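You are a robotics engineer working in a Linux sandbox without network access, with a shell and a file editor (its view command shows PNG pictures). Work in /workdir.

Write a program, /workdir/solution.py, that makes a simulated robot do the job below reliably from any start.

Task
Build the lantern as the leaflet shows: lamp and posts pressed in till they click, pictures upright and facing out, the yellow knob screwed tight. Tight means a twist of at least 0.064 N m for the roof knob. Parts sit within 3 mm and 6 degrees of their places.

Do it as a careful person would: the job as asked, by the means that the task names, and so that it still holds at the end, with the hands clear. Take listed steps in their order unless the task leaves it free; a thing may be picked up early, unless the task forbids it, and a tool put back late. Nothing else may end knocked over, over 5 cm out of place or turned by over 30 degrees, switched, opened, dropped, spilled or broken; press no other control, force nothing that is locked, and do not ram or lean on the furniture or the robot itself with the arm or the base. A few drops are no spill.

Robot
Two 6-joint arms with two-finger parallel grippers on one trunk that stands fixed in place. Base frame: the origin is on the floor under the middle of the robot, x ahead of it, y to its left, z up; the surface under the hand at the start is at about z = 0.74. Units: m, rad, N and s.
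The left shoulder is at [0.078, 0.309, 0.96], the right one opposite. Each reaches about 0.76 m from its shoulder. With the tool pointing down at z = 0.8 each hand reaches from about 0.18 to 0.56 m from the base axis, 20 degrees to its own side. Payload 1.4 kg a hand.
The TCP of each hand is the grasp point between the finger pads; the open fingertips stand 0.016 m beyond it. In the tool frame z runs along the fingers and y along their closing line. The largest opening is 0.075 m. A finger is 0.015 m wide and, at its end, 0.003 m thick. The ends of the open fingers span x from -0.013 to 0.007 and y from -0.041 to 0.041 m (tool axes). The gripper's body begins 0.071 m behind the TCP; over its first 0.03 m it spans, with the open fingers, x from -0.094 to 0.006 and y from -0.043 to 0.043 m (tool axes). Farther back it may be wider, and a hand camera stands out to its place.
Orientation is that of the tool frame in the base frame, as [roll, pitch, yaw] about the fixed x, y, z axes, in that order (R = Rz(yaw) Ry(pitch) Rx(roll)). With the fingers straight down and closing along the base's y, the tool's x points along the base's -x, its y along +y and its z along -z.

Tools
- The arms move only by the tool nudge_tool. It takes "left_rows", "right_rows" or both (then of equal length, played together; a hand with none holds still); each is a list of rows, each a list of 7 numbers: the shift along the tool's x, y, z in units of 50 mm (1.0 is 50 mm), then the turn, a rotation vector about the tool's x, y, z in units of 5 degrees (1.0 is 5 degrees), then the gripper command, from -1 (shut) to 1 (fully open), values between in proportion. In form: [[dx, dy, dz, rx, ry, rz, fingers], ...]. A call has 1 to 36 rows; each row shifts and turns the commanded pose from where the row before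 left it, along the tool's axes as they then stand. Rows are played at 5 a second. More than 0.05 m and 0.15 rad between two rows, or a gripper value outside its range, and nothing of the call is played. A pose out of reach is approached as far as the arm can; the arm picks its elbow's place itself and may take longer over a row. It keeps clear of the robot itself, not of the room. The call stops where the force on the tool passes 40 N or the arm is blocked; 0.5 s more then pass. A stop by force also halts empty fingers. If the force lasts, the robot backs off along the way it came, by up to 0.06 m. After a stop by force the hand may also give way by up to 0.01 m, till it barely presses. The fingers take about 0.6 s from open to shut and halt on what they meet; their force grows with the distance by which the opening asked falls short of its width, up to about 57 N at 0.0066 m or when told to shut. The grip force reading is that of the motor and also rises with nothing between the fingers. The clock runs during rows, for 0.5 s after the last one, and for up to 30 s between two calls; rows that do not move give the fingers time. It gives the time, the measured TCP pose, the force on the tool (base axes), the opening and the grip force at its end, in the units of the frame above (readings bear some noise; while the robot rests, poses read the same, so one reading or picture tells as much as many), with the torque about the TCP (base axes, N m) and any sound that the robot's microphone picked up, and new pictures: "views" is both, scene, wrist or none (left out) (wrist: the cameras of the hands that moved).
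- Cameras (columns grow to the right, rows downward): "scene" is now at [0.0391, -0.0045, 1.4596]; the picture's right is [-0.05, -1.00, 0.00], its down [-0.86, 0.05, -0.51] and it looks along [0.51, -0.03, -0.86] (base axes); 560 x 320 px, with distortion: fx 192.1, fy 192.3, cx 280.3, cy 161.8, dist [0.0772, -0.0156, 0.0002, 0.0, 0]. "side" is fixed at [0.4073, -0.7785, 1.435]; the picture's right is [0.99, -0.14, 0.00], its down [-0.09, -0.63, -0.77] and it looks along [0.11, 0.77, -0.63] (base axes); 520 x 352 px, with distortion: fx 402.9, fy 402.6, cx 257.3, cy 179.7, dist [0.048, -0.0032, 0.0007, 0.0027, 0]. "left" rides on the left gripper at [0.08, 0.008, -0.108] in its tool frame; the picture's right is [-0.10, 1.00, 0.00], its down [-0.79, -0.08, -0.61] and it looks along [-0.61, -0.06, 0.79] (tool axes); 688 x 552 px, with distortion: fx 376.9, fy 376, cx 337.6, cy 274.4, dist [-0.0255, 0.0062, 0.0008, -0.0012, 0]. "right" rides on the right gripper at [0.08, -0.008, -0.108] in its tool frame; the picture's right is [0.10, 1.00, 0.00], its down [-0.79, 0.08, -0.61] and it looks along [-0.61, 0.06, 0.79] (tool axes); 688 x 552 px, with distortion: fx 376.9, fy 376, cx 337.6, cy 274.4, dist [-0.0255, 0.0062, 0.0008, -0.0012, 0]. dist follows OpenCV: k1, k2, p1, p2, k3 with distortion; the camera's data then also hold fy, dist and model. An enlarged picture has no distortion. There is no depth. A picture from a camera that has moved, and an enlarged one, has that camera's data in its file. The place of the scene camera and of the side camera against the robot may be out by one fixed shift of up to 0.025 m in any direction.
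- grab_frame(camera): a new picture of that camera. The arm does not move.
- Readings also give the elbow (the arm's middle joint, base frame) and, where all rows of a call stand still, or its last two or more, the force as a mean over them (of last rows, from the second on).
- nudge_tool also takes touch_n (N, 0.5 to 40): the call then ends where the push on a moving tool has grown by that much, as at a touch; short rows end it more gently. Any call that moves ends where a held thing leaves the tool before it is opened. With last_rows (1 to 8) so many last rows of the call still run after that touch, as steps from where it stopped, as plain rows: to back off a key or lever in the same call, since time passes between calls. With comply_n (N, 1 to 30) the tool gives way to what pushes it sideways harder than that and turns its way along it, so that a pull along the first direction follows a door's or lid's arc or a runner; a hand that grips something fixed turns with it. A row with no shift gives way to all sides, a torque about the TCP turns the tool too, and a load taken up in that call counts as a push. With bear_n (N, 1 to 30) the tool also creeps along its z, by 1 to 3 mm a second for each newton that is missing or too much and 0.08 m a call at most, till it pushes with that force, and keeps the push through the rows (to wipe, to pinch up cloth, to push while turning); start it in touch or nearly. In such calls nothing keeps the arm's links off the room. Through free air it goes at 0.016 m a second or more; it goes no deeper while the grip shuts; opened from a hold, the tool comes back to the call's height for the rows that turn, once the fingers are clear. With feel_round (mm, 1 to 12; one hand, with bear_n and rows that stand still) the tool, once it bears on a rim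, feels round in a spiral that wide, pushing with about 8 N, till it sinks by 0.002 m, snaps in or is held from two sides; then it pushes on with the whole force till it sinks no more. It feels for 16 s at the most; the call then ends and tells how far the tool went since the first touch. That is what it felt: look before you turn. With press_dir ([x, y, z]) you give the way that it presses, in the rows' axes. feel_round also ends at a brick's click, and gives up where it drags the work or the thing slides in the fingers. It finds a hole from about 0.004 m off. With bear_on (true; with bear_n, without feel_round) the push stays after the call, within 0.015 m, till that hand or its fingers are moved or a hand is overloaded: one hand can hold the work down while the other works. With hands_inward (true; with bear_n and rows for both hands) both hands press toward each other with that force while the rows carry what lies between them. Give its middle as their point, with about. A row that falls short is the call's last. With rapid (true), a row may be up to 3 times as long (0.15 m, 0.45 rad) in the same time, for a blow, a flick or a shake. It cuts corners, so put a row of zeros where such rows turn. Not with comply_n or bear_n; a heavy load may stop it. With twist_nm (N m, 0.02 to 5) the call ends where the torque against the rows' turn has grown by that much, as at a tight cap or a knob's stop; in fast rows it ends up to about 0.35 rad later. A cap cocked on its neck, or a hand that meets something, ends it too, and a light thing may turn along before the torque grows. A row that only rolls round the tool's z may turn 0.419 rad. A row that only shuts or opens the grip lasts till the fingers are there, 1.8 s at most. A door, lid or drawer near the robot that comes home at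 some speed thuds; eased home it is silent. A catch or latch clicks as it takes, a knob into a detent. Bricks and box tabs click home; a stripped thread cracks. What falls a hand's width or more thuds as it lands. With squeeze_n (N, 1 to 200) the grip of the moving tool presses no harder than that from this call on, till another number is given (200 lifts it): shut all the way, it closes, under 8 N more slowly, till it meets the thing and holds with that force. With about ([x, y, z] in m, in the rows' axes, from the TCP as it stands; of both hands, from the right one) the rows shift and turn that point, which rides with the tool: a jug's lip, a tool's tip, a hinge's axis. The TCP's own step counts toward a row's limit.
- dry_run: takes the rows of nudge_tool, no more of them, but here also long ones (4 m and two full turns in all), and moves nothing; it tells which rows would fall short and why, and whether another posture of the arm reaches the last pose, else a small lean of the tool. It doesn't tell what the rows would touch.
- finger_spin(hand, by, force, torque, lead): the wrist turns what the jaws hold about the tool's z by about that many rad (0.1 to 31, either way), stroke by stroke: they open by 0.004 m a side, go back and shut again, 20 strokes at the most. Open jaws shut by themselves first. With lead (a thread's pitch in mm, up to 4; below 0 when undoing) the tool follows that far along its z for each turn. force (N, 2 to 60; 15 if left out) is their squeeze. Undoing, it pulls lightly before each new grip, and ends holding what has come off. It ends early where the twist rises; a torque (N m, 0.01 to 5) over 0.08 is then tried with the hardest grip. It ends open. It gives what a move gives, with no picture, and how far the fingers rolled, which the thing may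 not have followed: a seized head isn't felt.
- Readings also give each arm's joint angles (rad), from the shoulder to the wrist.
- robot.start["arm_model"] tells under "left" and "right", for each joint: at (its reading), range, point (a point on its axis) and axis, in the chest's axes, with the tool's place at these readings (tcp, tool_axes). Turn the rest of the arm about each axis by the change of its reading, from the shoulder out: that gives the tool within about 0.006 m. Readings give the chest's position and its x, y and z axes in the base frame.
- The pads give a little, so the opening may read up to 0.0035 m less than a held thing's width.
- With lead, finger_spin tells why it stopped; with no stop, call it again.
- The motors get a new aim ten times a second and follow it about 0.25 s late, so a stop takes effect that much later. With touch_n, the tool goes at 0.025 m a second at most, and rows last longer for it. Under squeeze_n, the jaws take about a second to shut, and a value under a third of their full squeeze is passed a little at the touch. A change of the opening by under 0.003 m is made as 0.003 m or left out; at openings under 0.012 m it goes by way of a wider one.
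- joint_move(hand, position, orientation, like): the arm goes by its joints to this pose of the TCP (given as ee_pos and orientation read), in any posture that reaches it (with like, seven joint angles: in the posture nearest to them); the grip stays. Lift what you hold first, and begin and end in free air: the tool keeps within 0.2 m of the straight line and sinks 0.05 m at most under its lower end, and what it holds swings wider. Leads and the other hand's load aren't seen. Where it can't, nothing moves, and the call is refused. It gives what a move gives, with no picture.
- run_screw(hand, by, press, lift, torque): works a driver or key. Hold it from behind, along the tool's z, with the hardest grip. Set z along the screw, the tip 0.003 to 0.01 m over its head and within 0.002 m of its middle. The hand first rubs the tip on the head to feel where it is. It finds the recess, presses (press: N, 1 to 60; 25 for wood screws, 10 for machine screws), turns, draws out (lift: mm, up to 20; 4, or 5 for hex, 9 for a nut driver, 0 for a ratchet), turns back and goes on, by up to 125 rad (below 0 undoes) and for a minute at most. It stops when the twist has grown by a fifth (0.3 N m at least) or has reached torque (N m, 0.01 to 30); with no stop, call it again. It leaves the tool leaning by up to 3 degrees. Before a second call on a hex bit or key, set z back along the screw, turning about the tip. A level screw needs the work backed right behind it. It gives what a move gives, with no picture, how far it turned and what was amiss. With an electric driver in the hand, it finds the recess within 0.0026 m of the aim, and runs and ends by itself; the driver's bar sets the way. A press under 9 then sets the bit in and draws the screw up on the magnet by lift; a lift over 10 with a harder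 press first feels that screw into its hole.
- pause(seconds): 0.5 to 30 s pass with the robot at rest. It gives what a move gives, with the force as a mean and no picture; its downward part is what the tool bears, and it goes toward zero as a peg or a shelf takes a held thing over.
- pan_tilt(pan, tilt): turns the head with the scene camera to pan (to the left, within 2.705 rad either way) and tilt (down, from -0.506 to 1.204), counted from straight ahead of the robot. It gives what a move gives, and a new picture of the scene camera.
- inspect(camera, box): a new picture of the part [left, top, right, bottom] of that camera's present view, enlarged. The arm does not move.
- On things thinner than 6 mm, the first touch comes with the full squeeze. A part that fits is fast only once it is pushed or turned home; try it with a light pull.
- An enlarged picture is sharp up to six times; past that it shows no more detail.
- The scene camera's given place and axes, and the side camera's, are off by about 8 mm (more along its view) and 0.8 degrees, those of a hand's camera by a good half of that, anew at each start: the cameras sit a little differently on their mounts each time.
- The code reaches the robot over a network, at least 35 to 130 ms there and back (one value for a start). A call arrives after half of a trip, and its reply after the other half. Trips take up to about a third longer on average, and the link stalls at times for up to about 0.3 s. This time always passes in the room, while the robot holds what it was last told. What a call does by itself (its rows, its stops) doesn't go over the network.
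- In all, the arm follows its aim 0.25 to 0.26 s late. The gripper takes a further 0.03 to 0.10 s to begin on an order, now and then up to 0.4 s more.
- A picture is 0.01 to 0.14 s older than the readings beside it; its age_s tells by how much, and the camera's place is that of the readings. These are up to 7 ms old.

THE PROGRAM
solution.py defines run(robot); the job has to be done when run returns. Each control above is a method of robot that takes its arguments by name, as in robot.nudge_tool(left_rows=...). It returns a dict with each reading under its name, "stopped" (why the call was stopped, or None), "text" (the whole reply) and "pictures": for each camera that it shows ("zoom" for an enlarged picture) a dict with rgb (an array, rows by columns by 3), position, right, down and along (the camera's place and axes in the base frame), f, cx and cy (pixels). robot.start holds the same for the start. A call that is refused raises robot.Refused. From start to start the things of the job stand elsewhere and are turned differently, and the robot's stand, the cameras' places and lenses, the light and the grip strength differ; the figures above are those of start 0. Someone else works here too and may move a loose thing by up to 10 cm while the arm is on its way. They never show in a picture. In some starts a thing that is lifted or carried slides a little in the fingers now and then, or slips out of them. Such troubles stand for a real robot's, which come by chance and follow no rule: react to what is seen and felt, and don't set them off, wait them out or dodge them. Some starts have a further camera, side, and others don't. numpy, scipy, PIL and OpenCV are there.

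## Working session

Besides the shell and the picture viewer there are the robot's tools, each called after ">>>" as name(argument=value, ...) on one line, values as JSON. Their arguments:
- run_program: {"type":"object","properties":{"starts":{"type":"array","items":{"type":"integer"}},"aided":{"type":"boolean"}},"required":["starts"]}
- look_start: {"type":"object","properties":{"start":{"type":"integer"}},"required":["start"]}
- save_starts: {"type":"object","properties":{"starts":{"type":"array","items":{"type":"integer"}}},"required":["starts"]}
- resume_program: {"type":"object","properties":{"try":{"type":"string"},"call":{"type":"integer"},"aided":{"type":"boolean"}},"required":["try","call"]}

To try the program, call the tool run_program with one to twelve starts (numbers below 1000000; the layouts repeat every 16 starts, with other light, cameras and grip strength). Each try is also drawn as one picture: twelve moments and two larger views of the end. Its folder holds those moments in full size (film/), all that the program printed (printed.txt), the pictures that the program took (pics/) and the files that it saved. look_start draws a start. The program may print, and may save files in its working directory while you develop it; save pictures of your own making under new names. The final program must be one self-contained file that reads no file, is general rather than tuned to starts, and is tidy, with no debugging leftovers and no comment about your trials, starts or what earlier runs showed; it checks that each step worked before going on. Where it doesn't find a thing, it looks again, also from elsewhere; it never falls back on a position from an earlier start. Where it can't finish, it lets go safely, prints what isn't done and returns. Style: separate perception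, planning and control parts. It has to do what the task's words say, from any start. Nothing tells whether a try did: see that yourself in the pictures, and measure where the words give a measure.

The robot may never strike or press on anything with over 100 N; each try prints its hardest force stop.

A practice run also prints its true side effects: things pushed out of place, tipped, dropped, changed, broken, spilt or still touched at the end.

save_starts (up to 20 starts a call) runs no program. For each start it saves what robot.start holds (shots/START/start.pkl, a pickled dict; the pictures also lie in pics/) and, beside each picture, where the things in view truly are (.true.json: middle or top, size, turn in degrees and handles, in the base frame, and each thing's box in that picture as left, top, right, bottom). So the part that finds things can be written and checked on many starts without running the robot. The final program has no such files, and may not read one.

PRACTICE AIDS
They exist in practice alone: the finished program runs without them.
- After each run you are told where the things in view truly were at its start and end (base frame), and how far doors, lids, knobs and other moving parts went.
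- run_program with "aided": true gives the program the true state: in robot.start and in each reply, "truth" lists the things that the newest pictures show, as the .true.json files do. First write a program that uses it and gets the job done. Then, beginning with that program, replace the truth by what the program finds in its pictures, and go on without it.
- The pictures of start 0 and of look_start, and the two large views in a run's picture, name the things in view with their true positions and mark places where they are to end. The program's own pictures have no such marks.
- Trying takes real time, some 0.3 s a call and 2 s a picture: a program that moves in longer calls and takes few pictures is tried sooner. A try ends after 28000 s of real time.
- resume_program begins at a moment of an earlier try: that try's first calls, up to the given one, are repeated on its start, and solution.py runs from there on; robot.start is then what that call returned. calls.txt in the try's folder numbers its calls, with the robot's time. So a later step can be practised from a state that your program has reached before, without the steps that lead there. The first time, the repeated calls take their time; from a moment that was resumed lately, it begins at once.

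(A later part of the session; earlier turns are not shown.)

```bash
cd /workdir && cat src/g_plan.py
```

```text
# ---------------------------------------------------------------- planning

class Setback(Exception):
    """A step went wrong in a way that may be put right by trying again."""


ROBOT_STAND = Shape([Solid(block((-150, 165), 860, (0, 900))), Solid(block((-100, 10), 100, (900, 1500)))]
                    + [Solid(block((-30, 135), y, (900, 1040))) for y in ((-375, -235), (235, 375))])
LINK_SKINS = [link.skin(45 * MM) for link in LINKS]
APPROACH = 45 * MM
HOVER = 14 * MM
SITE_RADIUS = 0.1
STROKE_STEP = 0.095
DOWN = np.diag([-1.0, 1.0, -1.0])


def is_upright(T):
    return T[2, 2] > 0.8


class Space:
    """The room round one hand, with the other as it stands now or as it will when parked."""

    def __init__(self, world, hand, without=(), parked=False):
        self.hand, self.mishaps = hand, world.mishaps
        other = next(other for other in world.hands.values() if other is not hand)
        placed = [(thing.kind.bulk, thing.T) for thing in world.known() if thing not in without]
        placed += other.pieces(other.inverse(parking(other)) if parked else other.q)
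        self.obstacles = [(shape, inv(T), apply(T, shape.middle)) for shape, T in placed + [(ROBOT_STAND, np.eye(4))]]
        self.costs = {}

    def gaps(self, points, horizon=0.06):
        """How far each point is from the table and from all things."""
        gap = np.minimum(points[:, 2] - TABLE, horizon)
        for shape, back, middle in self.obstacles:
            near = ((points - middle) ** 2).sum(1) < (shape.radius + horizon) ** 2
            if near.any():
                gap[near] = np.minimum(gap[near], shape.distance(apply(back, points[near])))
        return gap

    def slack(self, q, opening, load=np.zeros((0, 3)), margin=2 * MM):
        """The arm's clearance as a share of what it needs, which grows away from the fingertips."""
        T, links = self.hand.limbs(q)
        skin = hand_skin(round(opening))
        arm = np.vstack([apply(link, points) for link, points in zip(links[1:], LINK_SKINS[1:])])
        need = margin + np.r_[0.045 * np.linalg.norm(skin - FINGER_END.mean(0), axis=1), np.zeros(len(load)),
                              np.full(len(arm), 12 * MM)]
        return float((self.gaps(np.vstack([apply(T, skin), apply(T, load), arm])) / need).min())

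    def room(self, q):
        chain = self.hand.chain
        return -1.0 if q is None else min(chain.room(q), chain.room(q + self.hand.errors[0]) + 0.02)

    def cost(self, T, opening, rise):
        """How awkward it is to work at T and to come down to it from that high; infinite if it can't be done."""
        key = T.tobytes(), opening, rise
        if key not in self.costs:
            postures = [self.hand.inverse(T), self.hand.inverse(raised(T, rise))]
            room = min(map(self.room, postures))
            slack = min(self.slack(q, opening) for q in postures) if room > 0.04 else 0
            failures = sum(norm((T - old)[:3, 3]) < 0.12 and norm(rotvec(inv(old) @ T)) < 0.2 for old in self.mishaps)
            self.costs[key] = 0.1 / room + 1 / slack ** 3 + 0.3 * failures ** 2 if slack > 0.95 else np.inf
        return self.costs[key]

    def lifted(self, q, height, inward=0.0):
        """A posture like q with the hand at least that high and drawn in that far."""
        chain = self.hand.chain
        p = chain.forward(q)[:3, 3]
        target = np.r_[p[:2] - inward * unit((p - chain.foot)[:2]), max(height, p[2])]
        for _ in range(8):
            miss = np.clip(target - chain.forward(q)[:3, 3], -0.05, 0.05)
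            rows = chain.jacobian(q) * np.array([1, 1, 1, 0.1, 0.1, 0.1])[:, None]
            q = q + np.linalg.solve(rows.T @ rows + 1e-3 * np.eye(6), rows[:3].T @ miss)
            q = np.clip(q, chain.range[:, 0] + 0.12, chain.range[:, 1] - 0.12)
        return q

    def route(self, start, goal, opening, load, margin):
        """Postures to pass on the way from start to goal, with less than the margin only if it has to be."""
        ends = [(self.hand.forward(q), 0.8 * self.slack(q, opening, load, margin) - 0.1) for q in (start, goal)]

        def clear(a, b):
            steps = int(abs(b - a).max() / 0.04) + 2
            for s in np.random.default_rng(0).permutation(steps) + 1:
                q = a + (b - a) * s / steps
                T = self.hand.forward(q)
                need = min([1.0] + [min(slack, 1.3 * slack) + distance_between(T, end) / 0.05 for end, slack in ends])
                if self.slack(q, opening, load, margin) < need:
                    return False
            return True

        low = min(end[2, 3] for end, _ in ends)
        ways = [[]] + [[(start, low + rise, inward), (goal, low + rise, inward)]
                       for inward in (0, 0.08, 0.16) for rise in np.arange(0.03, 0.32, 0.04)]
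        ways += [[(start, low + rise, 0), (start, low + rise, 0.12), (goal, low + rise, 0.12), (goal, low + rise, 0)]
                 for rise in np.arange(0.05, 0.36, 0.05)]
        for way in ways:
            path = [start] + [self.lifted(*via) for via in way] + [goal]
            if all(clear(a, b) for a, b in zip(path, path[1:])):
                return path[1:]
        if margin < 4 * MM:
            raise Setback('no free way for the %s arm' % self.hand.side)
        return self.route(start, goal, opening, load, margin / 2)


def distance_between(A, B):
    step = twist(inv(A) @ B)
    return norm(step[:3]) + 0.1 * norm(step[3:])


@dataclass
class Grasp:
    """A tool pose that takes a part, the part's width there and how much wider the fingers open, in mm."""
    tool: np.ndarray
    width: float
    cost: float
    gape: float = 14


def tilted(closing, down, tilt):
    """Tool axes for a closing line; below zero tilt the camera's side is down."""
    z = rot(closing * tilt * DEG) @ down
    return np.array([cross(closing, z), closing, z]).T


def upright_grasps(kind, T):
    axis = T[:3, 2]
    for k, tilt in product(range(kind.sides), (0,) if kind is KNOB else (-40, -30, -20, -10, 0, 10, 20)):
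        R = tilted(T[:3, :3] @ rot(EZ * k * 2 * np.pi / kind.sides) @ EY, -axis, tilt)
        side = cross(axis, R[:, 1])
        aside = (8 + 0.4 * tilt) * MM * (kind is PANEL) - R @ PAD @ side * (kind is not KNOB)
        p = T[:3, 3] + axis * (kind.floor * MM - (FINGER_END @ R.T @ axis).min()) + side * aside
        yield Grasp(pose(p, R), kind.width, abs(tilt - kind.tilt) / 40)


def lying_grasps(kind, T, tilts=(-52, -47, -35, -20, 0, 15, 30, 35)):
    axis = T[:3, 2]
    across = unit(cross(EZ, axis))
    down = cross(across, axis)
    for sign, tilt in product((1, -1), tilts):
        R = tilted(sign * across, down, tilt)
        end = FINGER_END @ R.T
        p = T[:3, 3] + axis * (kind.floor * MM - (end @ axis).min()) + down * (kind.bite * MM - (end @ down).max())
        yield Grasp(pose(p, R), kind.width, abs(tilt) / 150)
        if kind.ends:
            low, high, past = kind.ends
            R = tilted(sign * axis, down, tilt)
            p = T[:3, 3] + (axis * (low + high) / 2 + R[:, 2] * past) * MM - R @ FINGER_END.mean(0)
            yield Grasp(pose(p, R), high - low, 0.8 + abs(tilt) / 150)


def cramped_grasps(kind, T):
    """Narrow and skewed grasps, good enough to get a lying part out of a tight spot."""
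    for grasp in lying_grasps(kind, T, (-45, -30, -15, -7, 0, 7, 15, 30)):
        for bank, skew in product((-12, -6, 0, 6, 12), (-12, 0, 12)):
            yield Grasp(grasp.tool @ pose(PAD) @ turn(np.array([bank, 0, skew]) * DEG) @ pose(-PAD), grasp.width,
                        grasp.cost + (abs(bank) + abs(skew)) / 30, 8 + abs(skew) / 4)


def grasps(kind, T):
    return upright_grasps(kind, T) if is_upright(T) else lying_grasps(kind, T)


def leans(kind, grasp):
    """A grasp, and for a panel also with the lean that its slot allows, which lengthens the reach."""
    return [replace(grasp, tool=grasp.tool @ turn(EX * lean * DEG), cost=grasp.cost + abs(lean) / 4)
            for lean in ((0, -4, 4) if kind is PANEL else (0,))]


def footing(T):
    """A part's frame without the roll that it has when it lies."""
    if is_upright(T):
        return T
    across = unit(cross(EZ, T[:3, 2]))
    return pose(T[:3, 3], np.array([cross(across, T[:3, 2]), across, T[:3, 2]]).T)


def squared_up(kind, hold):
    """How a part sits in the tool once the pads have centred and aligned it."""
    closing, middle = hold[1, :3], np.zeros(3)
    if kind.ends and abs(closing[2]) > 0.7:
        middle = EZ * np.mean(kind.ends[:2]) * MM
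    normal = unit(closing * (1, 1, 0) if kind.ends and not middle.any() else closing.round())
    hold = pose(PAD) @ turn(cross(hold[:3, :3] @ normal, EY)) @ pose(-PAD) @ hold
    return pose(-EY * apply(hold, middle)[1]) @ hold


def setting(kind, goal, hold):
    """The tool pose that brings a held part to its goal; the knob may be let go leaning, as it rights itself."""
    tool = goal @ inv(hold)
    if kind is KNOB and is_upright(goal):
        tilt = angle_about(tool[:3, 1], -EZ, tool[:3, 2])
        lean = np.clip(np.clip(tilt, -47 * DEG, 30 * DEG) - tilt, -14 * DEG, 14 * DEG)
        pivot = pose(goal[:3, 3])
        tool = raised(pivot @ turn(tool[:3, 1] * lean) @ inv(pivot) @ tool, abs(lean) * kind.width / 2 * MM)
    return tool


@dataclass
class Move:
    """One hand takes a part by a grasp and brings it to a goal."""
    cost: float = np.inf
    hand: Hand = None
    grasp: Grasp = None
    goal: np.ndarray = None
    final: bool = True


def cheapest(moves):
    return min(moves, key=lambda move: move.cost, default=Move())


class Transfer:
    """Plans how to bring a part to one of its goals with a single grasp."""

    def __init__(self, spaces, kind, goals, rise=0.0):
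        self.spaces, self.kind, self.goals, self.rise = spaces, kind, goals, max(rise + HOVER, 30 * MM)
        self.endings = {}

    def ending(self, space, hold, width):
        """The best goal for a part held that way."""
        tools = [(setting(self.kind, goal, hold), goal) for goal in self.goals]
        return cheapest(Move(space.cost(tool, width + 10, self.rise), space.hand, None, goal)
                        for tool, goal in tools if tool[2, 2] < -0.45)

    def direct(self, T, options=grasps):
        best = Move()
        for space, plain in product(self.spaces, options(self.kind, T)):
            hold = inv(plain.tool) @ T
            key = space, (hold.round(3) + 0.0).tobytes()
            for grasp in leans(self.kind, plain):
                if key in self.endings and self.endings[key].cost + grasp.cost >= best.cost:
                    continue
                cost = grasp.cost + space.cost(grasp.tool, grasp.width + grasp.gape, APPROACH)
                if cost < best.cost:
                    if key not in self.endings:
                        self.endings[key] = self.ending(space, hold, grasp.width)
                    end = self.endings[key]
                    best = cheapest([best, replace(end, cost=end.cost + cost, grasp=grasp)])
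        return best


class Planner:
    """Chooses grasps, resting places, viewpoints and the building site."""

    def __init__(self, world):
        self.world = world
        self.site = None

    def free_spots(self, load, radius, count=10):
        """Well spread, roomy spots on the table that one of the arms reaches with ease."""
        roomy = self.world.elbow_room > max(0.06, radius - 0.01)
        grid, gap = SPOTS[roomy], np.minimum(0.7 * self.world.elbow_room[roomy] + 0.8 * radius, radius + 0.08)
        for thing in self.world.known():
            if thing not in load:
                gap = np.minimum(gap, flat_distance(grid, thing))
        if self.site is not None:
            gap = np.minimum(gap, np.linalg.norm(grid - self.site, axis=1) - SITE_RADIUS)
        reach = np.min([abs(np.linalg.norm((grid - hand.chain.foot)[:, :2], axis=1) - 0.35)
                        for hand in self.world.hands.values()], axis=0)
        merit = np.where(gap > radius + 15 * MM, gap - 0.4 * reach - 0.15 * grid[:, 1] ** 2, -np.inf)
        spots = []
        while len(spots) < count and np.isfinite(merit).any():
            spots.append(grid[merit.argmax()])
            merit[np.linalg.norm(grid - spots[-1], axis=1) < 0.075] = -np.inf
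        return spots

    def resting_places(self, thing, way=None, turns=12):
        """Poses on the free table for a part that rests in the given way, or as it does now."""
        if way is None:
            way = pose([*-thing.middle[:2], -TABLE]) @ thing.T
        radius = np.linalg.norm(apply(way, thing.kind.bulk.corners)[:, :2], axis=1).max()
        return [pose(spot) @ turn(EZ * k * 2 * np.pi / turns) @ way
                for spot in self.free_spots([thing], radius) for k in range(turns)]

    def spaces(self, thing):
        return [Space(self.world, hand, self.world.with_riders(thing), True) for hand in self.world.hands.values()]

    def first_of_two(self, thing, onward):
        """The best direct move, or the first of two with a rest on the table between them."""
        best = onward.direct(thing.T)
        if best.cost > 4 and thing.parent is None:
            stages = [(onward.direct(T).cost, T) for T in self.resting_places(thing)]
            for cost, T in sorted(stages, key=lambda stage: stage[0]):
                if cost + 2.5 >= best.cost:
                    break
                first = Transfer(onward.spaces, thing.kind, [T]).direct(thing.T)
                best = cheapest([best, replace(first, cost=first.cost + cost + 0.5, final=False)])
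        return best

    def next_move(self, thing, goals, rise=0.0):
        """The first move of the best way to one of the goals."""
        spaces, kind = self.spaces(thing), thing.kind
        onward = Transfer(spaces, kind, goals, rise)
        best = self.first_of_two(thing, onward)
        if best.cost > 6 and kind is LAMP and not is_upright(thing.T):
            stages = [T for T in self.resting_places(thing, at(0, 0, LAMP.depth)) if onward.direct(T).cost < 3]
            detour = self.first_of_two(thing, Transfer(spaces, kind, stages))
            best = cheapest([best, replace(detour, cost=detour.cost + 3, final=False)])
        if not np.isfinite(best.cost) and not is_upright(thing.T):
            anywhere = Transfer(spaces, kind, self.resting_places(thing, turns=6))
            best = replace(anywhere.direct(thing.T, cramped_grasps), final=False)
        if not np.isfinite(best.cost):
            raise Setback('no way to bring the %s to its place' % kind.name)
        return best

    def onward(self, thing, goals, rise, planned):
        """The best goal for a part as it now sits in the fingers."""
        spaces = [space for space in self.spaces(thing) if space.hand is thing.parent]
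        move = Transfer(spaces, thing.kind, goals, rise).ending(spaces[0], thing.local, planned.grasp.width)
        return move.goal if np.isfinite(move.cost) else planned.goal

    def stroke(self, hand, knob):
        """The headings through which a hand at the knob can turn it clockwise without letting go."""
        space, yaws = Space(self.world, hand), [yaw_of(hand.T)]
        for step in (STROKE_STEP, -STROKE_STEP):
            while len(yaws) < 50 and space.room(hand.inverse(on_knob(knob, yaws[-1] + step))) > 0.05:
                yaws.append(yaws[-1] + step)
            yaws.reverse()
        spare = max(len(yaws) - 35, 0)
        return yaws[::-1][spare // 2:][:35]

    def nearest_hand(self, point):
        return min(self.world.hands.values(), key=lambda hand: norm(hand.chain.foot - point))

    def choose_site(self):
        """Where to build: near enough to the arm that lifts panels over the posts, and clear of the racks."""
        world = self.world
        grid = SPOTS[world.elbow_room > 0.065]
        to_panels, to_posts = (np.linalg.norm((grid - self.nearest_hand(rack.middle).chain.foot)[:, :2], axis=1)
                               for rack in (world.panel_rack, world.post_rack))
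        cost = ((to_panels - 0.305) / 0.02) ** 2 + (np.maximum(to_posts - 0.44, 0) / 0.04) ** 2
        for thing in (world.leaflet, world.post_rack, world.panel_rack, world.stand):
            if thing.known:
                wanted = SITE_RADIUS + (0.01 if thing is world.stand else 0.04)
                cost += (np.maximum(wanted - flat_distance(grid, thing), 0) / 0.015) ** 2
        cost += (np.maximum(0.09 - world.elbow_room[world.elbow_room > 0.065], 0) / 0.015) ** 2
        self.site = grid[cost.argmin()]

    def viewpoints(self, hand, point, margin, ranges=(0.24, 0.32, 0.42)):
        """Free postures from which the hand's camera sees a point above its fingertips."""
        space, mount = Space(self.world, hand, parked=True), self.world.cameras[hand.side].local
        bearing = np.arctan2(*(point - hand.chain.foot)[1::-1])
        postures = []
        for yaw, tilt, bank in product((-80, -40, 0, 40, 80), (5, 25, 45, 60), (-20, 0, 20)):
            R = rot(EZ * bearing) @ rot(-EY * tilt * DEG) @ rot(EX * bank * DEG) @ rot(EZ * yaw * DEG) @ DOWN
            for far in ranges:
                q = hand.inverse(pose(point - R @ apply(mount, far * unit([0, -0.36, 1])), R))
                if space.room(q) > 0.15 and space.slack(q, 75, margin=margin) > 1:
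                    postures.append(q)
                    break
        return postures


def on_knob(knob, yaw):
    """The tool pose that turns an upright knob about its axis."""
    return pose(apply(knob.T, EZ * (KNOB.floor * MM + FINGER_END[0, 2])), rot(EZ * (yaw + np.pi)) @ DOWN)


def flat_distance(points, thing):
    """Distance of points from a thing's outline on the table."""
    edges = ConvexHull(apply(thing.T, thing.kind.bulk.corners)[:, :2]).equations
    return (points[..., :2] @ edges[:, :2].T + edges[:, 2]).max(-1)


def parking(hand, bearing=None):
    """The tool pose in which a hand waits: drawn in, high and swung to its own side."""
    bearing = np.sign(hand.chain.foot[1]) * 45 * DEG if bearing is None else bearing
    return pose([*hand.chain.foot[:2], 0], rot(EZ * bearing)) @ pose([0.25, 0, 1.02], rot(-EY * 15 * DEG) @ DOWN)


class Fitting:
    """A part and its seat on another: of the given seats, the one nearest to a pose."""

    def __init__(self, part, target, seats, near):
        self.part, self.target = part, target
        self.seat = min(seats, key=lambda seat: distance_between(target.T @ seat, near))
        self.entry = part.kind.depth * MM

    def tool(self, height):
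        """The tool pose that holds the part this high over its seat."""
        return raised(self.target.T @ self.seat, height) @ inv(self.part.local)

    def foot(self):
        """The held part's lowest point, in the tool's frame."""
        return apply(self.part.local, self.part.kind.feet.mean(0))

    def miss(self):
        return inv(self.target.T @ self.seat) @ self.part.T

    def height(self):
        return self.miss()[2, 3]

    def aside(self):
        """How far the part's foot is from being over its seat, at its worst corner."""
        feet = self.part.kind.feet
        return abs(apply(self.miss(), feet) - feet)[:, :2].max()

    def entered(self):
        return self.part.known and self.height() < self.entry - self.part.kind.started * MM and self.aside() < 3 * MM

    def seated(self, tolerance):
        return self.entered() and self.height() < tolerance and tilt_of(self.miss()) < 3 * DEG

    def assume(self, height, sigma):
        """Takes it that the part stands about this high in its seat."""
        self.part.put(Frame(raised(self.seat, max(height, 0))), self.target)
        self.part.loosen(sigma, self.part.T)


POST_SEATS = [quarter @ at(CORNER, CORNER, 0) @ spin for quarter in QUARTERS for spin in POST.spins]
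# A panel's picture faces along its y, so outward in these seats.
PANEL_SEATS = [quarter @ at(0, CORNER, 0) for quarter in QUARTERS]
ROOF_SEATS = [spin @ at(0, 0, POST_HEIGHT - SKIRT) for spin in ROOF.spins]
KNOB_SEATS = [spin @ at(0, 0, BOSS) for spin in KNOB.spins]
SEATS = {LAMP: LAMP.spins, POST: POST_SEATS, PANEL: PANEL_SEATS, ROOF: ROOF_SEATS, KNOB: KNOB_SEATS}


def berths(world, part):
    """The things that can take a part, each with its vacant seats: the lantern first, then the part's rack."""
    kind = part.kind
    holders = [(world.roof if kind is KNOB else world.base, SEATS[kind])] if kind in SEATS else []
    if rack := {POST: world.post_rack, PANEL: world.panel_rack}.get(kind):
        holders.append((rack, [slot @ spin for slot in rack.kind.slots for spin in kind.spins]))
    others = [other for other in world.known() if other.kind is kind and other is not part]
    return [(holder, [seat for seat in seats
                      if all(norm((other.T - holder.T @ seat)[:3, 3]) > 20 * MM for other in others)])
            for holder, seats in holders]
```

```bash
cd /workdir && cat src/h_arm.py
```

```text
# ---------------------------------------------------------------- control

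STIFFNESS = np.array([80, 80, 80, 9, 9, 9.0])
RUN_UP = np.array([10, 10, 10, 10, 0, 0]) * 1e-3
HINGES = np.array([0, 1, 1, 1, 0, 0])
LAST_JOINT = np.array([0, 0, 0, 0, 0, 1])
GRAIN = np.repeat([1e-4, 1e-3], 3)
WIDEST = 75


class Friction:
    """How far each joint's aim has to lead the joint: a bias, and a band that turns with its way."""

    SCATTER = np.array([1, 2, 2.5, 3, 3, 3]) * 1e-3

    def __init__(self):
        self.values = np.c_[np.zeros(6), np.array([4, 12, 6, 7, 9, 7]) * 1e-3]
        self.P = np.tile(np.diag([0.01, 0.004]) ** 2, (6, 1, 1))

    def lead(self, way):
        return self.values[:, 0] + way * self.values[:, 1]

    def learn(self, way, lead, travel):
        h = np.c_[np.ones(6), way]
        Ph = np.einsum('jab,jb->ja', self.P, h) * (way != 0)[:, None]
        gain = Ph / ((Ph * h).sum(1) + self.SCATTER ** 2)[:, None]
        self.values += gain * (lead - self.lead(way))[:, None]
        self.P -= gain[:, :, None] * Ph[:, None, :]
        self.P += np.diag([0.001 + 0.003 * min(travel / 0.3, 1), 0.0003]) ** 2 * (way != 0)[:, None, None]


class Arm:
    """Moves one hand to true poses, leading its soft joints by what they lag."""

    def __init__(self, robot, world, hand):
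        self.robot, self.world, self.hand = robot, world, hand
        self.side, self.chain = hand.side, hand.chain
        self.friction = Friction()
        self.way = np.zeros(6)
        self.grip, self.shut_width = 1.0, 0.0
        self.aim = None

    def sense(self, reply):
        """Takes in the readings; joint angles and tool pose together are finer than either."""
        q = np.delete(reply[self.side + '_joint angles'], 2)
        R = Rotation.from_euler('xyz', reply[self.side + '_orientation']).as_matrix()
        T = self.chain.forward(q)
        weight = np.repeat([4.0, 0.6], 3)
        miss = np.r_[reply[self.side + '_ee_pos'] - T[:3, 3], rotvec(R @ T[:3, :3].T)] * weight
        rows = self.chain.jacobian(q) * weight[:, None]
        q = q + np.linalg.solve(rows.T @ rows + np.eye(6), rows.T @ miss)
        self.hand.arrive(q, self.way.copy(), reply[self.side + '_width'])
        if part := self.world.held_by(self.hand):
            part.clicked |= any(sound in str(reply.get('heard')) for sound in ('snap', 'click'))

    def take_over(self, reply):
        """Commands the pose that the hand is in, so that later rows start from a known aim."""
        self.sense(reply)
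        self.aim = self.chain.forward(self.hand.q + self.friction.lead(0))
        angles = Rotation.from_matrix(self.aim[:3, :3]).as_euler('xyz')
        with suppress(self.robot.Refused):
            self.sense(self.robot.joint_move(hand=self.side, position=self.aim[:3, 3].tolist(),
                                             orientation=angles.tolist()))

    def send(self, aims, **options):
        """Plays these commanded poses, in rows as fine as the robot takes them; returns the last reply."""
        steps = []
        for a, b in zip([self.aim] + aims, aims):
            n = int(max(norm(part) for part in (twist(inv(a) @ b) / spread(48, 8)).reshape(2, 3))) + 1
            steps += [blend(a, b, (k + 1) / n) for k in range(n)]
        for first in range(0, len(steps), 36):
            rows, aim = [], self.aim
            for step in steps[first:first + 36]:
                row = (twist(inv(aim) @ step) / GRAIN).round() * GRAIN
                rows.append((row / spread(50, 5)).tolist() + [self.grip])
                aim = aim @ untwist(row)
            reply = self.robot.nudge_tool(**{self.side + '_rows': rows}, **options)
            self.aim = aim
            self.sense(reply)
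            if reply['stopped'] or 'out of reach' in reply['text']:
                self.take_over(reply)
                raise Setback('the %s arm was stopped: %s' % (self.side, reply['stopped'] or 'out of reach'))

    def ease(self, aim):
        self.hand.bear(1)
        self.send([blend(self.aim, aim, s) for s in (0.3, 0.7, 0.93, 1)])

    def lag(self):
        aim = self.chain.inverse(self.aim)
        return self.friction.lead(self.way) if aim is None else aim - self.hand.q

    def weight(self):
        return sum(thing.kind.weight for thing in self.world.with_riders(self.hand))

    def burden(self, q, press=0.0):
        """The lead that bears the weight of what the hand carries, and presses down with a force."""
        return (self.weight() - press) * self.chain.jacobian(q)[2] / STIFFNESS

    def lead(self, q, moving, press=0.0):
        aim = q + self.friction.lead(self.way * moving) + self.burden(q, press)
        return self.chain.forward(np.clip(aim, self.chain.range[:, 0] + 0.01, self.chain.range[:, 1] - 0.01))

    def glide(self, postures, free=True, press=0.0, **options):
        """Moves through these postures, one for each row; in free air it learns the lag."""
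        last = self.hand.q
        travel = abs(np.array(postures) - last).max(0)
        aims = []
        for q in postures:
            self.way = np.clip(self.way + (q - last) / 0.002, -1, 1)
            aims.append(self.lead(q, travel > 0, press))
            last = q
        self.hand.bear(self.weight() / 6 if free else 1)
        self.send(aims + aims[-1:], **options)
        if free:
            if norm(self.chain.forward(last)[:3, 3] - self.chain.forward(self.hand.q)[:3, 3]) > 0.04:
                self.relax()
                raise Setback('the %s arm met something' % self.side)
            self.friction.learn(self.way * (travel > 0), self.lag() - self.burden(last), travel.max())

    def follow(self, *legs, pace=1.0, free=True):
        """Moves through each leg's postures, easing in and out."""
        postures = [self.hand.q]
        for leg in legs:
            path = np.vstack([np.linspace(a, b, 6) for a, b in zip(postures[-1:] + leg, leg)])
            tools = [self.chain.forward(q) for q in path]
            steps = np.array([twist(inv(a) @ b) / spread(30, 6) for a, b in zip(tools, tools[1:])])
            run = np.r_[0, np.linalg.norm(steps.reshape(-1, 2, 3), axis=2).max(1).cumsum()] / pace
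            postures += [np.array([np.interp(run[-1] * s * s * (3 - 2 * s), run, joint) for joint in path.T])
                         for s in np.linspace(0, 1, int(1.4 * run[-1]) + 4)[1:]]
        self.glide(postures[1:], free)

    def posture(self, T):
        q = self.hand.inverse(T)
        if q is None or self.chain.room(q) < -0.01:
            raise Setback('out of the %s arm\'s reach' % self.side)
        return q

    def straight(self, start, goal):
        n = int(distance_between(start, goal) / 0.008) + 1
        return [self.posture(blend(start, goal, (k + 1) / n)) for k in range(n)]

    def line(self, T, **how):
        self.follow(self.straight(self.hand.T, T), **how)

    def rise(self, height):
        """Goes straight up, as far as the arm allows."""
        space = Space(self.world, self.hand)
        while height > 5 * MM and space.room(self.hand.inverse(raised(self.hand.T, height))) < 0:
            height -= 3 * MM
        self.line(raised(self.hand.T, height), pace=0.4)

    def load(self):
        """Points on whatever the hand carries, in its frame."""
        back = inv(self.hand.T)
        return np.vstack([np.zeros((0, 3))] + [apply(back @ thing.T, thing.kind.skin)
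                                               for thing in self.world.with_riders(self.hand)])

    def travel(self, q, margin=15 * MM):
        space = Space(self.world, self.hand, self.world.with_riders(self.hand))
        self.follow(space.route(self.hand.q, q, self.hand.width / MM, self.load(), margin))

    def upward(self, T):
        """How the joints turn for each metre that the tool rises from T."""
        return (self.posture(T) - self.posture(raised(T, -MM))) / MM * HINGES

    def settle(self, T, tolerance, point=PAD, tries=6):
        """Comes down to T until this point of the tool stands true: always alike, so that friction repeats."""
        up = self.upward(T) * 10 * MM
        up = np.copysign(np.maximum(abs(up), RUN_UP), up + 0.0)
        weight = np.repeat([1.0, 0.02], 3)
        for attempt in range(tries):
            here = self.hand.T
            miss = np.r_[apply(T, point) - apply(here, point), rotvec(T @ inv(here))]
            askew = attempt < 3 and norm(miss[3:] * (1, 1, 1.4)) > 0.8 * DEG + 10 * tolerance
            if askew or norm(miss[:2]) > 5 * MM or abs(miss[2]) > 15 * MM:
                goal = self.posture(T)
            elif norm(miss[:3] * (1, 1, 0.4)) > tolerance:
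                rows = self.hand.jacobian(point) * weight[:, None] * (RUN_UP > 0)
                goal = self.hand.q + np.linalg.lstsq(rows, miss * weight, rcond=None)[0] * (RUN_UP > 0)
            else:
                return
            self.glide([(self.hand.q + goal + up) / 2] + [goal + up * s * s for s in np.linspace(1, 0, 11)])

    def sink(self, depth):
        """Goes on down slowly from where it settled."""
        aim, step = self.hand.q + self.lag(), self.upward(self.hand.T)
        self.hand.bear(1)
        self.send([self.chain.forward(aim - step * s) for s in np.linspace(0, depth, int(abs(depth) / MM) + 3)[1:]])

    def push(self, force, point):
        """Presses down at a point of the tool, whatever the joints' friction takes."""
        self.ease(self.lead(self.hand.q - force * self.hand.jacobian(point)[2] / STIFFNESS, HINGES))

    def turn(self, tools):
        """Turns a screw cap through these tool poses, bearing on it; tells whether it began to resist."""
        try:
            self.glide([self.posture(T) for T in tools], free=False, press=3.0, twist_nm=0.15)
        except Setback as stop:
            if 'torque' not in str(stop):
                raise
            return True
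        return False

    def wring(self, torque):
        """Twists clockwise by the last joint's spring; tells how much of the torque is still resisted after that."""
        self.way[5] = 1
        self.ease(self.lead(self.hand.q + LAST_JOINT * torque / STIFFNESS, LAST_JOINT))
        return STIFFNESS[5] * (self.lag() - self.friction.lead(self.way))[5]

    def relax(self):
        """Stops pressing on anything."""
        self.ease(self.chain.forward(self.hand.q + self.friction.lead(0)))

    def open(self, mm):
        grip = 2 * min(mm, WIDEST) / WIDEST - 1
        if grip != self.grip:
            self.grip = grip
            self.send([self.aim] * 2)

    def close(self, *forces):
        """Shuts with each of these forces in turn; tells the opening in mm."""
        self.grip = -1.0
        for force in forces:
            self.send([self.aim] * 2, squeeze_n=force)
        self.shut_width = self.hand.width
        return self.hand.width / MM

    def holds(self):
        return self.grip == -1 and self.hand.width > 0.55 * self.shut_width

    def withdraw(self):
        """Parks without knowing the room: in and up first, then round to the side."""
        bearing = np.arctan2(*(self.hand.T[:3, 3] - self.chain.foot)[1::-1])
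        self.follow([self.posture(parking(self.hand, bearing))], [self.posture(parking(self.hand))])

    def parked(self):
        return distance_between(self.hand.T, parking(self.hand)) < 0.04

    def park(self):
        if not self.parked():
            self.travel(self.posture(parking(self.hand)))
```

```bash
cd /workdir && cat src/i_task.py
```

```text
# ---------------------------------------------------------------- the job

GENTLE, FIRM = 20, 200
TIGHT = 0.25


class Builder:
    """Carries out the leaflet's steps, checking each before the next."""

    def __init__(self, robot):
        self.robot = robot
        self.world = World(robot.start)
        self.eyes = Eyes(robot, self.world)
        self.planner = Planner(self.world)
        self.arms = {hand: Arm(robot, self.world, hand) for hand in self.world.hands.values()}
        self.move = self.origin = None

    # ---- getting to know the table

    def survey(self):
        world, eyes = self.world, self.eyes
        for arm in self.arms.values():
            arm.take_over(self.robot.pause(seconds=0.5))
            arm.withdraw()
        view = eyes.mount_head()
        for thing in (world.leaflet, world.roof, world.base, world.post_rack, world.panel_rack, world.stand,
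                      world.lamp, world.knob):
            eyes.find(view, thing)
        eyes.map_table(view)
        if not (world.base.known or world.roof.known):
            raise Setback('the kit is not in sight')

    def calibrate(self):
        """Learns each arm's errors by looking at the large parts from unlike postures."""
        marks = [thing for thing in (self.world.base, self.world.roof) if thing.known]
        for hand, arm in self.arms.items():
            mounted = self.eyes.mount_wrist(arm.side)
            nearest = min(marks, key=lambda thing: norm(thing.middle - hand.chain.foot))
            visited = []
            for margin in (60, 45, 35, 30):
                mark = nearest if len(visited) % 2 else marks[0]
                postures = self.planner.viewpoints(hand, mark.middle, margin * MM)
                if postures:
                    visited.append(max(postures, key=lambda q: min([norm(q - old) for old in visited],
                                                                   default=-norm(q - hand.q))))
                    arm.travel(visited[-1], 0.8 * margin * MM)
                    mounted = mounted or self.eyes.mount_wrist(arm.side)
                    view = self.eyes.picture(arm.side)
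                    for thing in [mark] + [other for other in marks if other is not mark]:
                        self.eyes.measure(view, thing)
            arm.park()

    def take_stock(self):
        world = self.world
        for thing in (world.base, world.roof, world.post_rack, world.panel_rack, world.lamp, world.knob):
            if not thing.known:
                self.locate(thing)
        self.eyes.find_pictures(world.panels)
        self.planner.choose_site()

    def park(self, but=None):
        for arm in self.arms.values():
            if arm is not but:
                arm.park()

    def spot(self, thing):
        """Checks with the head's camera that a thing is where it was, and else looks over the table for it."""
        if not thing.known or self.eyes.look('scene', [thing])[0] is False:
            self.park()
            thing.known = self.in_berth(thing) or self.eyes.find(self.eyes.picture('scene'), thing)
        return thing.known

    def in_berth(self, part):
        """Whether a lost part has fallen into a seat or slot that it was over."""
        last = part.frame()
        for holder, seats in berths(self.world, part):
            fitting = Fitting(part, holder, seats, last.T)
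            if fitting.aside() < 12 * MM:
                fitting.assume(0, spread((1, 1, 5), 3))
                if self.eyes.look('scene', [part])[0]:
                    return True
                part.put(last)
        return False

    def locate(self, thing):
        if not self.spot(thing):
            self.search(thing)

    def review(self, but=None):
        """Checks on the loose things, which someone else may have moved."""
        for thing in (self.world.base, self.world.roof, self.world.lamp, self.world.knob):
            if thing.parent is None and thing is not but:
                self.spot(thing)

    def search(self, thing):
        """Looks with the hands' cameras, first where the head's camera doesn't see bare table."""
        world, eyes = self.world, self.eyes
        reach = np.min([np.linalg.norm((SPOTS - hand.chain.foot)[..., :2], axis=2) for hand in self.arms], axis=0)
        free = np.all([reach < 0.62, eyes.inset(SPOTS) > 0.01, (np.indices(reach.shape) % 2).all(0)]
                      + [flat_distance(SPOTS, other) > 0.01 for other in world.known()], axis=0)
        spots, chance = SPOTS[free] + EZ * 15 * MM, np.where(eyes.wooden(eyes.picture('scene')), 0.03, 1.0)[free]
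        nearness = np.exp(-((spots[:, None] - spots) ** 2).sum(-1) / 0.08 ** 2)
        for _ in range(8):
            focus = (nearness @ chance).argmax()
            hand = self.planner.nearest_hand(spots[focus])
            mount = world.cameras[hand.side].local
            sights = [(q, eyes.in_sight(hand.side, hand.forward(q) @ mount, spots, 15 * MM)[1])
                      for q in self.planner.viewpoints(hand, spots[focus], 25 * MM)]
            if sights:
                q, seen = max(sights, key=lambda sight: (chance * nearness[focus] ** 0.3)[sight[1]].sum())
                self.park(but=self.arms[hand])
                self.arms[hand].open(WIDEST)
                self.arms[hand].travel(q, 20 * MM)
                if eyes.find(eyes.picture(hand.side), thing):
                    return self.park()
                chance[seen] *= 0.1
            chance *= 1 - 0.5 * nearness[focus]
        raise Setback('the %s is nowhere to be seen' % thing.kind.name)

    # ---- handling parts

    def reach_for(self, thing, move):
        """Brings the open fingers round a part, aiming by close looks at it; returns the arm."""
        arm, grasp = self.arms[move.hand], move.grasp
        relative = inv(footing(thing.T)) @ grasp.tool
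        self.park(but=arm)
        arm.open(grasp.width + grasp.gape)
        arm.travel(arm.posture(raised(grasp.tool, APPROACH)))
        if self.sight(arm.side, [thing])[0] is False and not thing.fitted:
            thing.known = False
            raise Setback('the %s is not where it was' % thing.kind.name)
        arm.settle(raised(footing(thing.T) @ relative, APPROACH - 10 * MM), 2.5 * MM)
        arm.line(raised(footing(thing.T) @ relative, 10 * MM), pace=0.3)
        arm.settle(footing(thing.T) @ relative, 1.3 * MM)
        self.eyes.look(arm.side, [thing])
        arm.settle(footing(thing.T) @ relative, 1.3 * MM)
        return arm

    def pick(self, thing, move):
        """Takes hold of a part; returns the arm."""
        arm = self.reach_for(thing, move)
        self.move, self.origin = move, thing.T
        if not -min(5, move.grasp.width / 2) < arm.close(GENTLE, FIRM) - move.grasp.width < 2:
            arm.open(max(move.grasp.width, arm.hand.width / MM) + move.grasp.gape)
            thing.known = thing.fitted
            raise Setback('the grip on the %s failed' % thing.kind.name)
        thing.attach(arm.hand)
        thing.local = squared_up(thing.kind, thing.local)
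        thing.loosen(spread((0.4, 1, 0.4), (2, 1, 2)), arm.hand.T)
        return arm

    def let_go(self, arm, part, gape):
        """Opens and lifts the hand; returns what was set down."""
        arm.relax()
        arm.open(arm.hand.width / MM + gape)
        lowest = self.world.release(part)
        arm.rise(APPROACH)
        return lowest

    def sight(self, camera, things):
        """Measures things; one that is not just where it is expected is looked for round about."""
        seen = self.eyes.look(camera, things)
        for k, thing in enumerate(things):
            if seen[k] is False and (not thing.fitted or thing.parent in self.arms):
                thing.loosen(spread(4, 4), pose(thing.middle))
                seen[k] = self.eyes.look(camera, [thing], 20 * MM)[0]
        return seen

    def check_hold(self, arm, part, *others):
        """Measures how a part sits in the fingers, and other things with it."""
        if not arm.holds():
            raise Setback('the %s slipped out of the fingers' % part.kind.name)
        part.loosen(spread(0.1, 0.3), arm.hand.T)
        return self.sight(arm.side, [part, *others])

    def put_down(self, arm, part, goal):
        """Sets a held part on the table, or the base that hangs from it."""
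        arm.travel(arm.posture(raised(setting(part.kind, goal, part.local), 25 * MM)))
        self.check_hold(arm, part)
        tool = setting(part.kind, goal, part.local)
        arm.settle(raised(tool, 8 * MM), 3 * MM)
        arm.sink((arm.hand.T - tool)[2, 3] + 2 * MM)
        resting = self.let_go(arm, part, 14)
        resting.loosen(spread(2, 10 if resting is part else 4), pose(resting.middle))
        resting.rest()
        resting.known = self.eyes.look(arm.side, [resting])[0] is not False

    def fetch(self, part, goals, rise=0.0):
        """Picks a part up so that it can go to one of goals(), turning it on the table first if need be."""
        for _ in range(4):
            if part.parent not in self.arms:
                if part.parent is None or not part.known:
                    self.review(but=part)
                    self.locate(part)
                self.pick(part, self.planner.next_move(part, goals(), rise)).rise(APPROACH)
            arm = self.arms[part.parent]
            self.check_hold(arm, part)
            if self.move.final:
                return arm, self.planner.onward(part, goals(), rise, self.move)
            self.put_down(arm, part, self.move.goal)
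        raise Setback('the %s does not come to hand' % part.kind.name)

    def shift(self, part, way=None):
        """Brings a loose part to a free spot, resting in the given way or as it does now."""
        way = pose([*-part.middle[:2], -TABLE]) @ part.T if way is None else way
        arm, goal = self.fetch(part, lambda: self.planner.resting_places(part, way))
        self.put_down(arm, part, goal)

    # ---- fitting parts

    def watch(self, arm, fitting):
        """Measures a held part against its seat."""
        part, target = fitting.part, fitting.target
        guides = [post for post in self.world.posts
                  if part.kind is PANEL and norm((post.local - fitting.seat)[:3, 3]) < 1.2 * CORNER * MM]
        if not any(self.check_hold(arm, part, target, *guides)[1:]):
            self.sight('scene', [target, part])

    def insert(self, arm, fitting):
        """Lines a held part up over its seat and starts it in."""
        part, base = fitting.part, self.world.base
        arm.travel(arm.posture(fitting.tool(fitting.entry + HOVER)))
        for _ in range(4):
            self.watch(arm, fitting)
            for _ in range(5):
                arm.settle(fitting.tool(fitting.entry + 3 * MM), 0.7 * MM, fitting.foot())
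                self.watch(arm, fitting)
                if fitting.aside() < 1.0 * MM:
                    break
            arm.sink(fitting.height() - fitting.entry + 4 * MM)
            for force in (3, 5):
                if fitting.height() > fitting.entry - 6 * MM:
                    arm.push(force, fitting.foot())
            base.loosen(spread((0.5, 0.5, 0), (0, 0, 0.5)), base.T)
            part.loosen(spread(0.3, 1), arm.hand.T)
            self.watch(arm, fitting)
            if fitting.entered():
                return
            arm.relax()
            arm.rise(10 * MM)
        raise Setback('the %s does not go in' % part.kind.name)

    def start_in(self, part):
        """Brings a part to a vacant seat of the lantern and starts it in, unless it stands in one already."""
        target, seats = berths(self.world, part)[0]
        if not part.known:
            self.locate(part)
        fitting = Fitting(part, target, seats, part.T)
        if not fitting.entered():
            self.locate(self.world.base)
            arm, goal = self.fetch(part, lambda: [target.T @ seat for seat in seats], fitting.entry)
            fitting, part.clicked = Fitting(part, target, seats, goal), False
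            self.insert(arm, fitting)
        return fitting

    def hold_from_above(self, fitting):
        """Returns an arm that holds a started part so that it can push it home."""
        part = fitting.part
        if part.parent in self.arms and tilt_of(part.local) < 145 * DEG:
            self.leave(fitting)
        return self.arms.get(part.parent) or self.pick(part, self.planner.next_move(part, [part.T]))

    def leave(self, fitting):
        """Lets go of a part in its seat and measures where it has stayed."""
        part, base, height = fitting.part, self.world.base, fitting.height()
        arm = self.arms[part.parent]
        self.let_go(arm, part, 12)
        fitting.assume(height, spread((0.7, 0.7, 1.5), 1.5))
        base.loosen(spread((1, 1, 0), (0, 0, 1)), base.T)
        part.known = any(self.sight(camera, [fitting.target, part])[1] for camera in (arm.side, 'scene'))
        if not (part.clicked or fitting.entered()):
            raise Setback('the %s has not stayed in its seat' % part.kind.name)

    def plug(self, part):
        """Presses the lamp or a post into a hole of the base till it clicks."""
        fitting = self.start_in(part)
        arm = self.hold_from_above(fitting)
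        for force in (6, 12, 17, 22, 26, 30, 34):
            if not part.clicked:
                arm.push(force, fitting.foot())
        self.leave(fitting)
        if not (part.clicked or fitting.seated(0.4 * MM)):
            raise Setback('the %s has not clicked' % part.kind.name)
        fitting.assume(0, spread(0.25, 0.4))
        part.known = part.fitted = True

    def slide_in(self, part):
        """Lowers a panel down its grooves, or the roof over the posts."""
        fitting = self.start_in(part)
        if part.parent in self.arms or not fitting.seated(2 * MM):
            arm = self.hold_from_above(fitting)
            for _ in range(6):
                if fitting.height() > 8 * MM:
                    arm.line(fitting.tool(max(fitting.height() - 45 * MM, 0)), pace=0.15, free=False)
                    self.watch(arm, fitting)
            for force in (3, 5):
                arm.push(force, fitting.foot())
            self.leave(fitting)
        if not fitting.seated(2 * MM):
            raise Setback('the %s is not all the way down' % part.kind.name)
        part.fitted = True

    def screw(self, fitting):
        """Turns the knob down its stud, stroke by stroke, till it is seated and resists a firm twist."""
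        knob, base = fitting.part, self.world.base
        arm = self.reach_for(knob, self.planner.next_move(knob, [knob.T]))
        yaws, home = self.planner.stroke(arm.hand, knob), yaw_of(arm.hand.T)
        heights = []
        while not knob.fitted:
            self.swing(arm, knob, yaws, yaws[0])
            fitting.assume(fitting.height(), spread((0.2, 0.2, 1), 0.3))
            base.loosen(spread((0.5, 0.5, 0), (0, 0, 1)), base.T)
            knob.known = self.sight(arm.side, [fitting.target, knob])[1] is not False
            heights.append(fitting.height())
            if not knob.known or len(heights) > 4 and heights[-1] > heights[-5] - 0.4 * MM:
                raise Setback('the knob does not go down')
            arm.settle(on_knob(knob, yaws[0]), 1.5 * MM, np.zeros(3))
            arm.close(15)
            if arm.turn([on_knob(knob, yaw) for yaw in yaws[1:]]) and fitting.seated(1.8 * MM):
                arm.close(FIRM)
                knob.fitted = any(min(arm.wring(TIGHT), arm.wring(TIGHT)) > 0.7 * TIGHT for _ in range(6))
            arm.relax()
        self.swing(arm, knob, yaws, home)
        arm.rise(APPROACH)

    def swing(self, arm, knob, yaws, yaw):
        """Takes the open fingers round the knob to another heading of the stroke."""
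        arm.open(KNOB.width + 20)
        now = np.mean(yaws) + wrap(yaw_of(arm.hand.T) - np.mean(yaws))
        headings = np.linspace(now, yaw, int(abs(yaw - now) / 0.12) + 2)
        arm.glide([arm.posture(raised(on_knob(knob, heading), 3 * MM)) for heading in headings])

    # ---- the leaflet's steps

    def fit_lamp(self):
        if not self.world.lamp.fitted:
            self.plug(self.world.lamp)

    def clear_site(self):
        self.review()
        for part in (self.world.roof, self.world.knob):
            if part.parent in self.arms:
                self.put_down(self.arms[part.parent], part, self.move.goal)
            elif part.known and flat_distance(self.planner.site, part) < SITE_RADIUS:
                self.shift(part)

    def carry_base(self):
        """Lifts the base by its lamp, which tries the lamp's hold, and sets it where both arms reach over it."""
        base, lamp = self.world.base, self.world.lamp
        if base.parent is None:
            self.fit_lamp()
            self.clear_site()
            self.locate(base)
            goals = [pose(self.planner.site) @ turn(EZ * (yaw_of(base.T) + yaw * DEG)) @ BASE.rests[0] @ lamp.local
                     for yaw in (0, -20, 20)]
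            arm = self.pick(lamp, self.planner.next_move(lamp, goals))
            base.attach(lamp)
            base.loosen(spread(1.5, 2), base.T)
            arm.rise(25 * MM)
        arm = self.arms[lamp.parent]
        if self.check_hold(arm, lamp, base)[1] is False:
            base.attach(None)
            base.known = lamp.fitted = lamp.clicked = False
            raise Setback('the lamp came out of the base')
        self.put_down(arm, lamp, pose(self.planner.site, rot(EZ * yaw_of(self.move.goal))) @ BASE.rests[0])

    def fit_panel(self):
        waiting = [panel for panel in self.world.panels if not panel.fitted]
        self.slide_in(min(waiting, key=lambda panel: (panel.parent is self.world.panel_rack, panel.middle[0])))

    def fit_knob(self):
        knob = self.world.knob
        if not knob.known:
            self.locate(knob)
        if not is_upright(knob.T) or knob.parent in self.arms and tilt_of(knob.local) < 160 * DEG:
            self.shift(knob, np.eye(4))
        fitting = self.start_in(knob)
        if knob.parent in self.arms:
            self.leave(fitting)
        self.screw(fitting)

    def steps(self):
        world = self.world
        return ([('looking over the table', self.survey), ('checking the arms', self.calibrate),
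                 ('finding the parts', self.take_stock), ('the lamp', self.fit_lamp), ('the base', self.carry_base)]
                + [('post %d' % (k + 1), partial(self.plug, post)) for k, post in enumerate(world.posts)]
                + [('panel %d' % (k + 1), self.fit_panel) for k in range(len(world.panels))]
                + [('the roof', partial(self.slide_in, world.roof)), ('the knob', self.fit_knob)])

    # ---- when things go wrong

    def recover(self):
        """Takes the strain off the arms, notes what they have lost and lifts them clear."""
        for hand, arm in self.arms.items():
            part = self.world.held_by(hand)
            if part or self.world.cameras and not arm.parked():
                arm.take_over(self.robot.pause(seconds=1.0))
                self.world.mishaps.append(hand.T)
                if part and not arm.holds():
                    self.world.release(part).known, part = False, None
                if not part and arm.grip == -1:
                    arm.open(hand.width / MM + 12)
                if not (part and part.clicked) and hand.T[2, 3] < TABLE + 0.21:
                    arm.rise(APPROACH)

    def attempt(self, step, tries=6):
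        for count in range(tries):
            try:
                if count:
                    self.recover()
                step()
                return True
            except (Setback, self.robot.Refused) as trouble:
                print('Setback:', trouble)
        return False

    def stand_clear(self):
        """Puts back whatever is still held and parks both arms."""
        for hand, arm in self.arms.items():
            if part := self.world.held_by(hand):
                self.put_down(arm, part, self.origin)
        self.park()


def run(robot):
    builder = Builder(robot)
    left = builder.steps()
    while left and builder.attempt(left[0][1]):
        left.pop(0)
    if not builder.attempt(builder.stand_clear):
        left.append(('taking the hands clear', None))
    print('Not done: %s.' % ', '.join(name for name, _ in left) if left else 'The lantern is built.')
```

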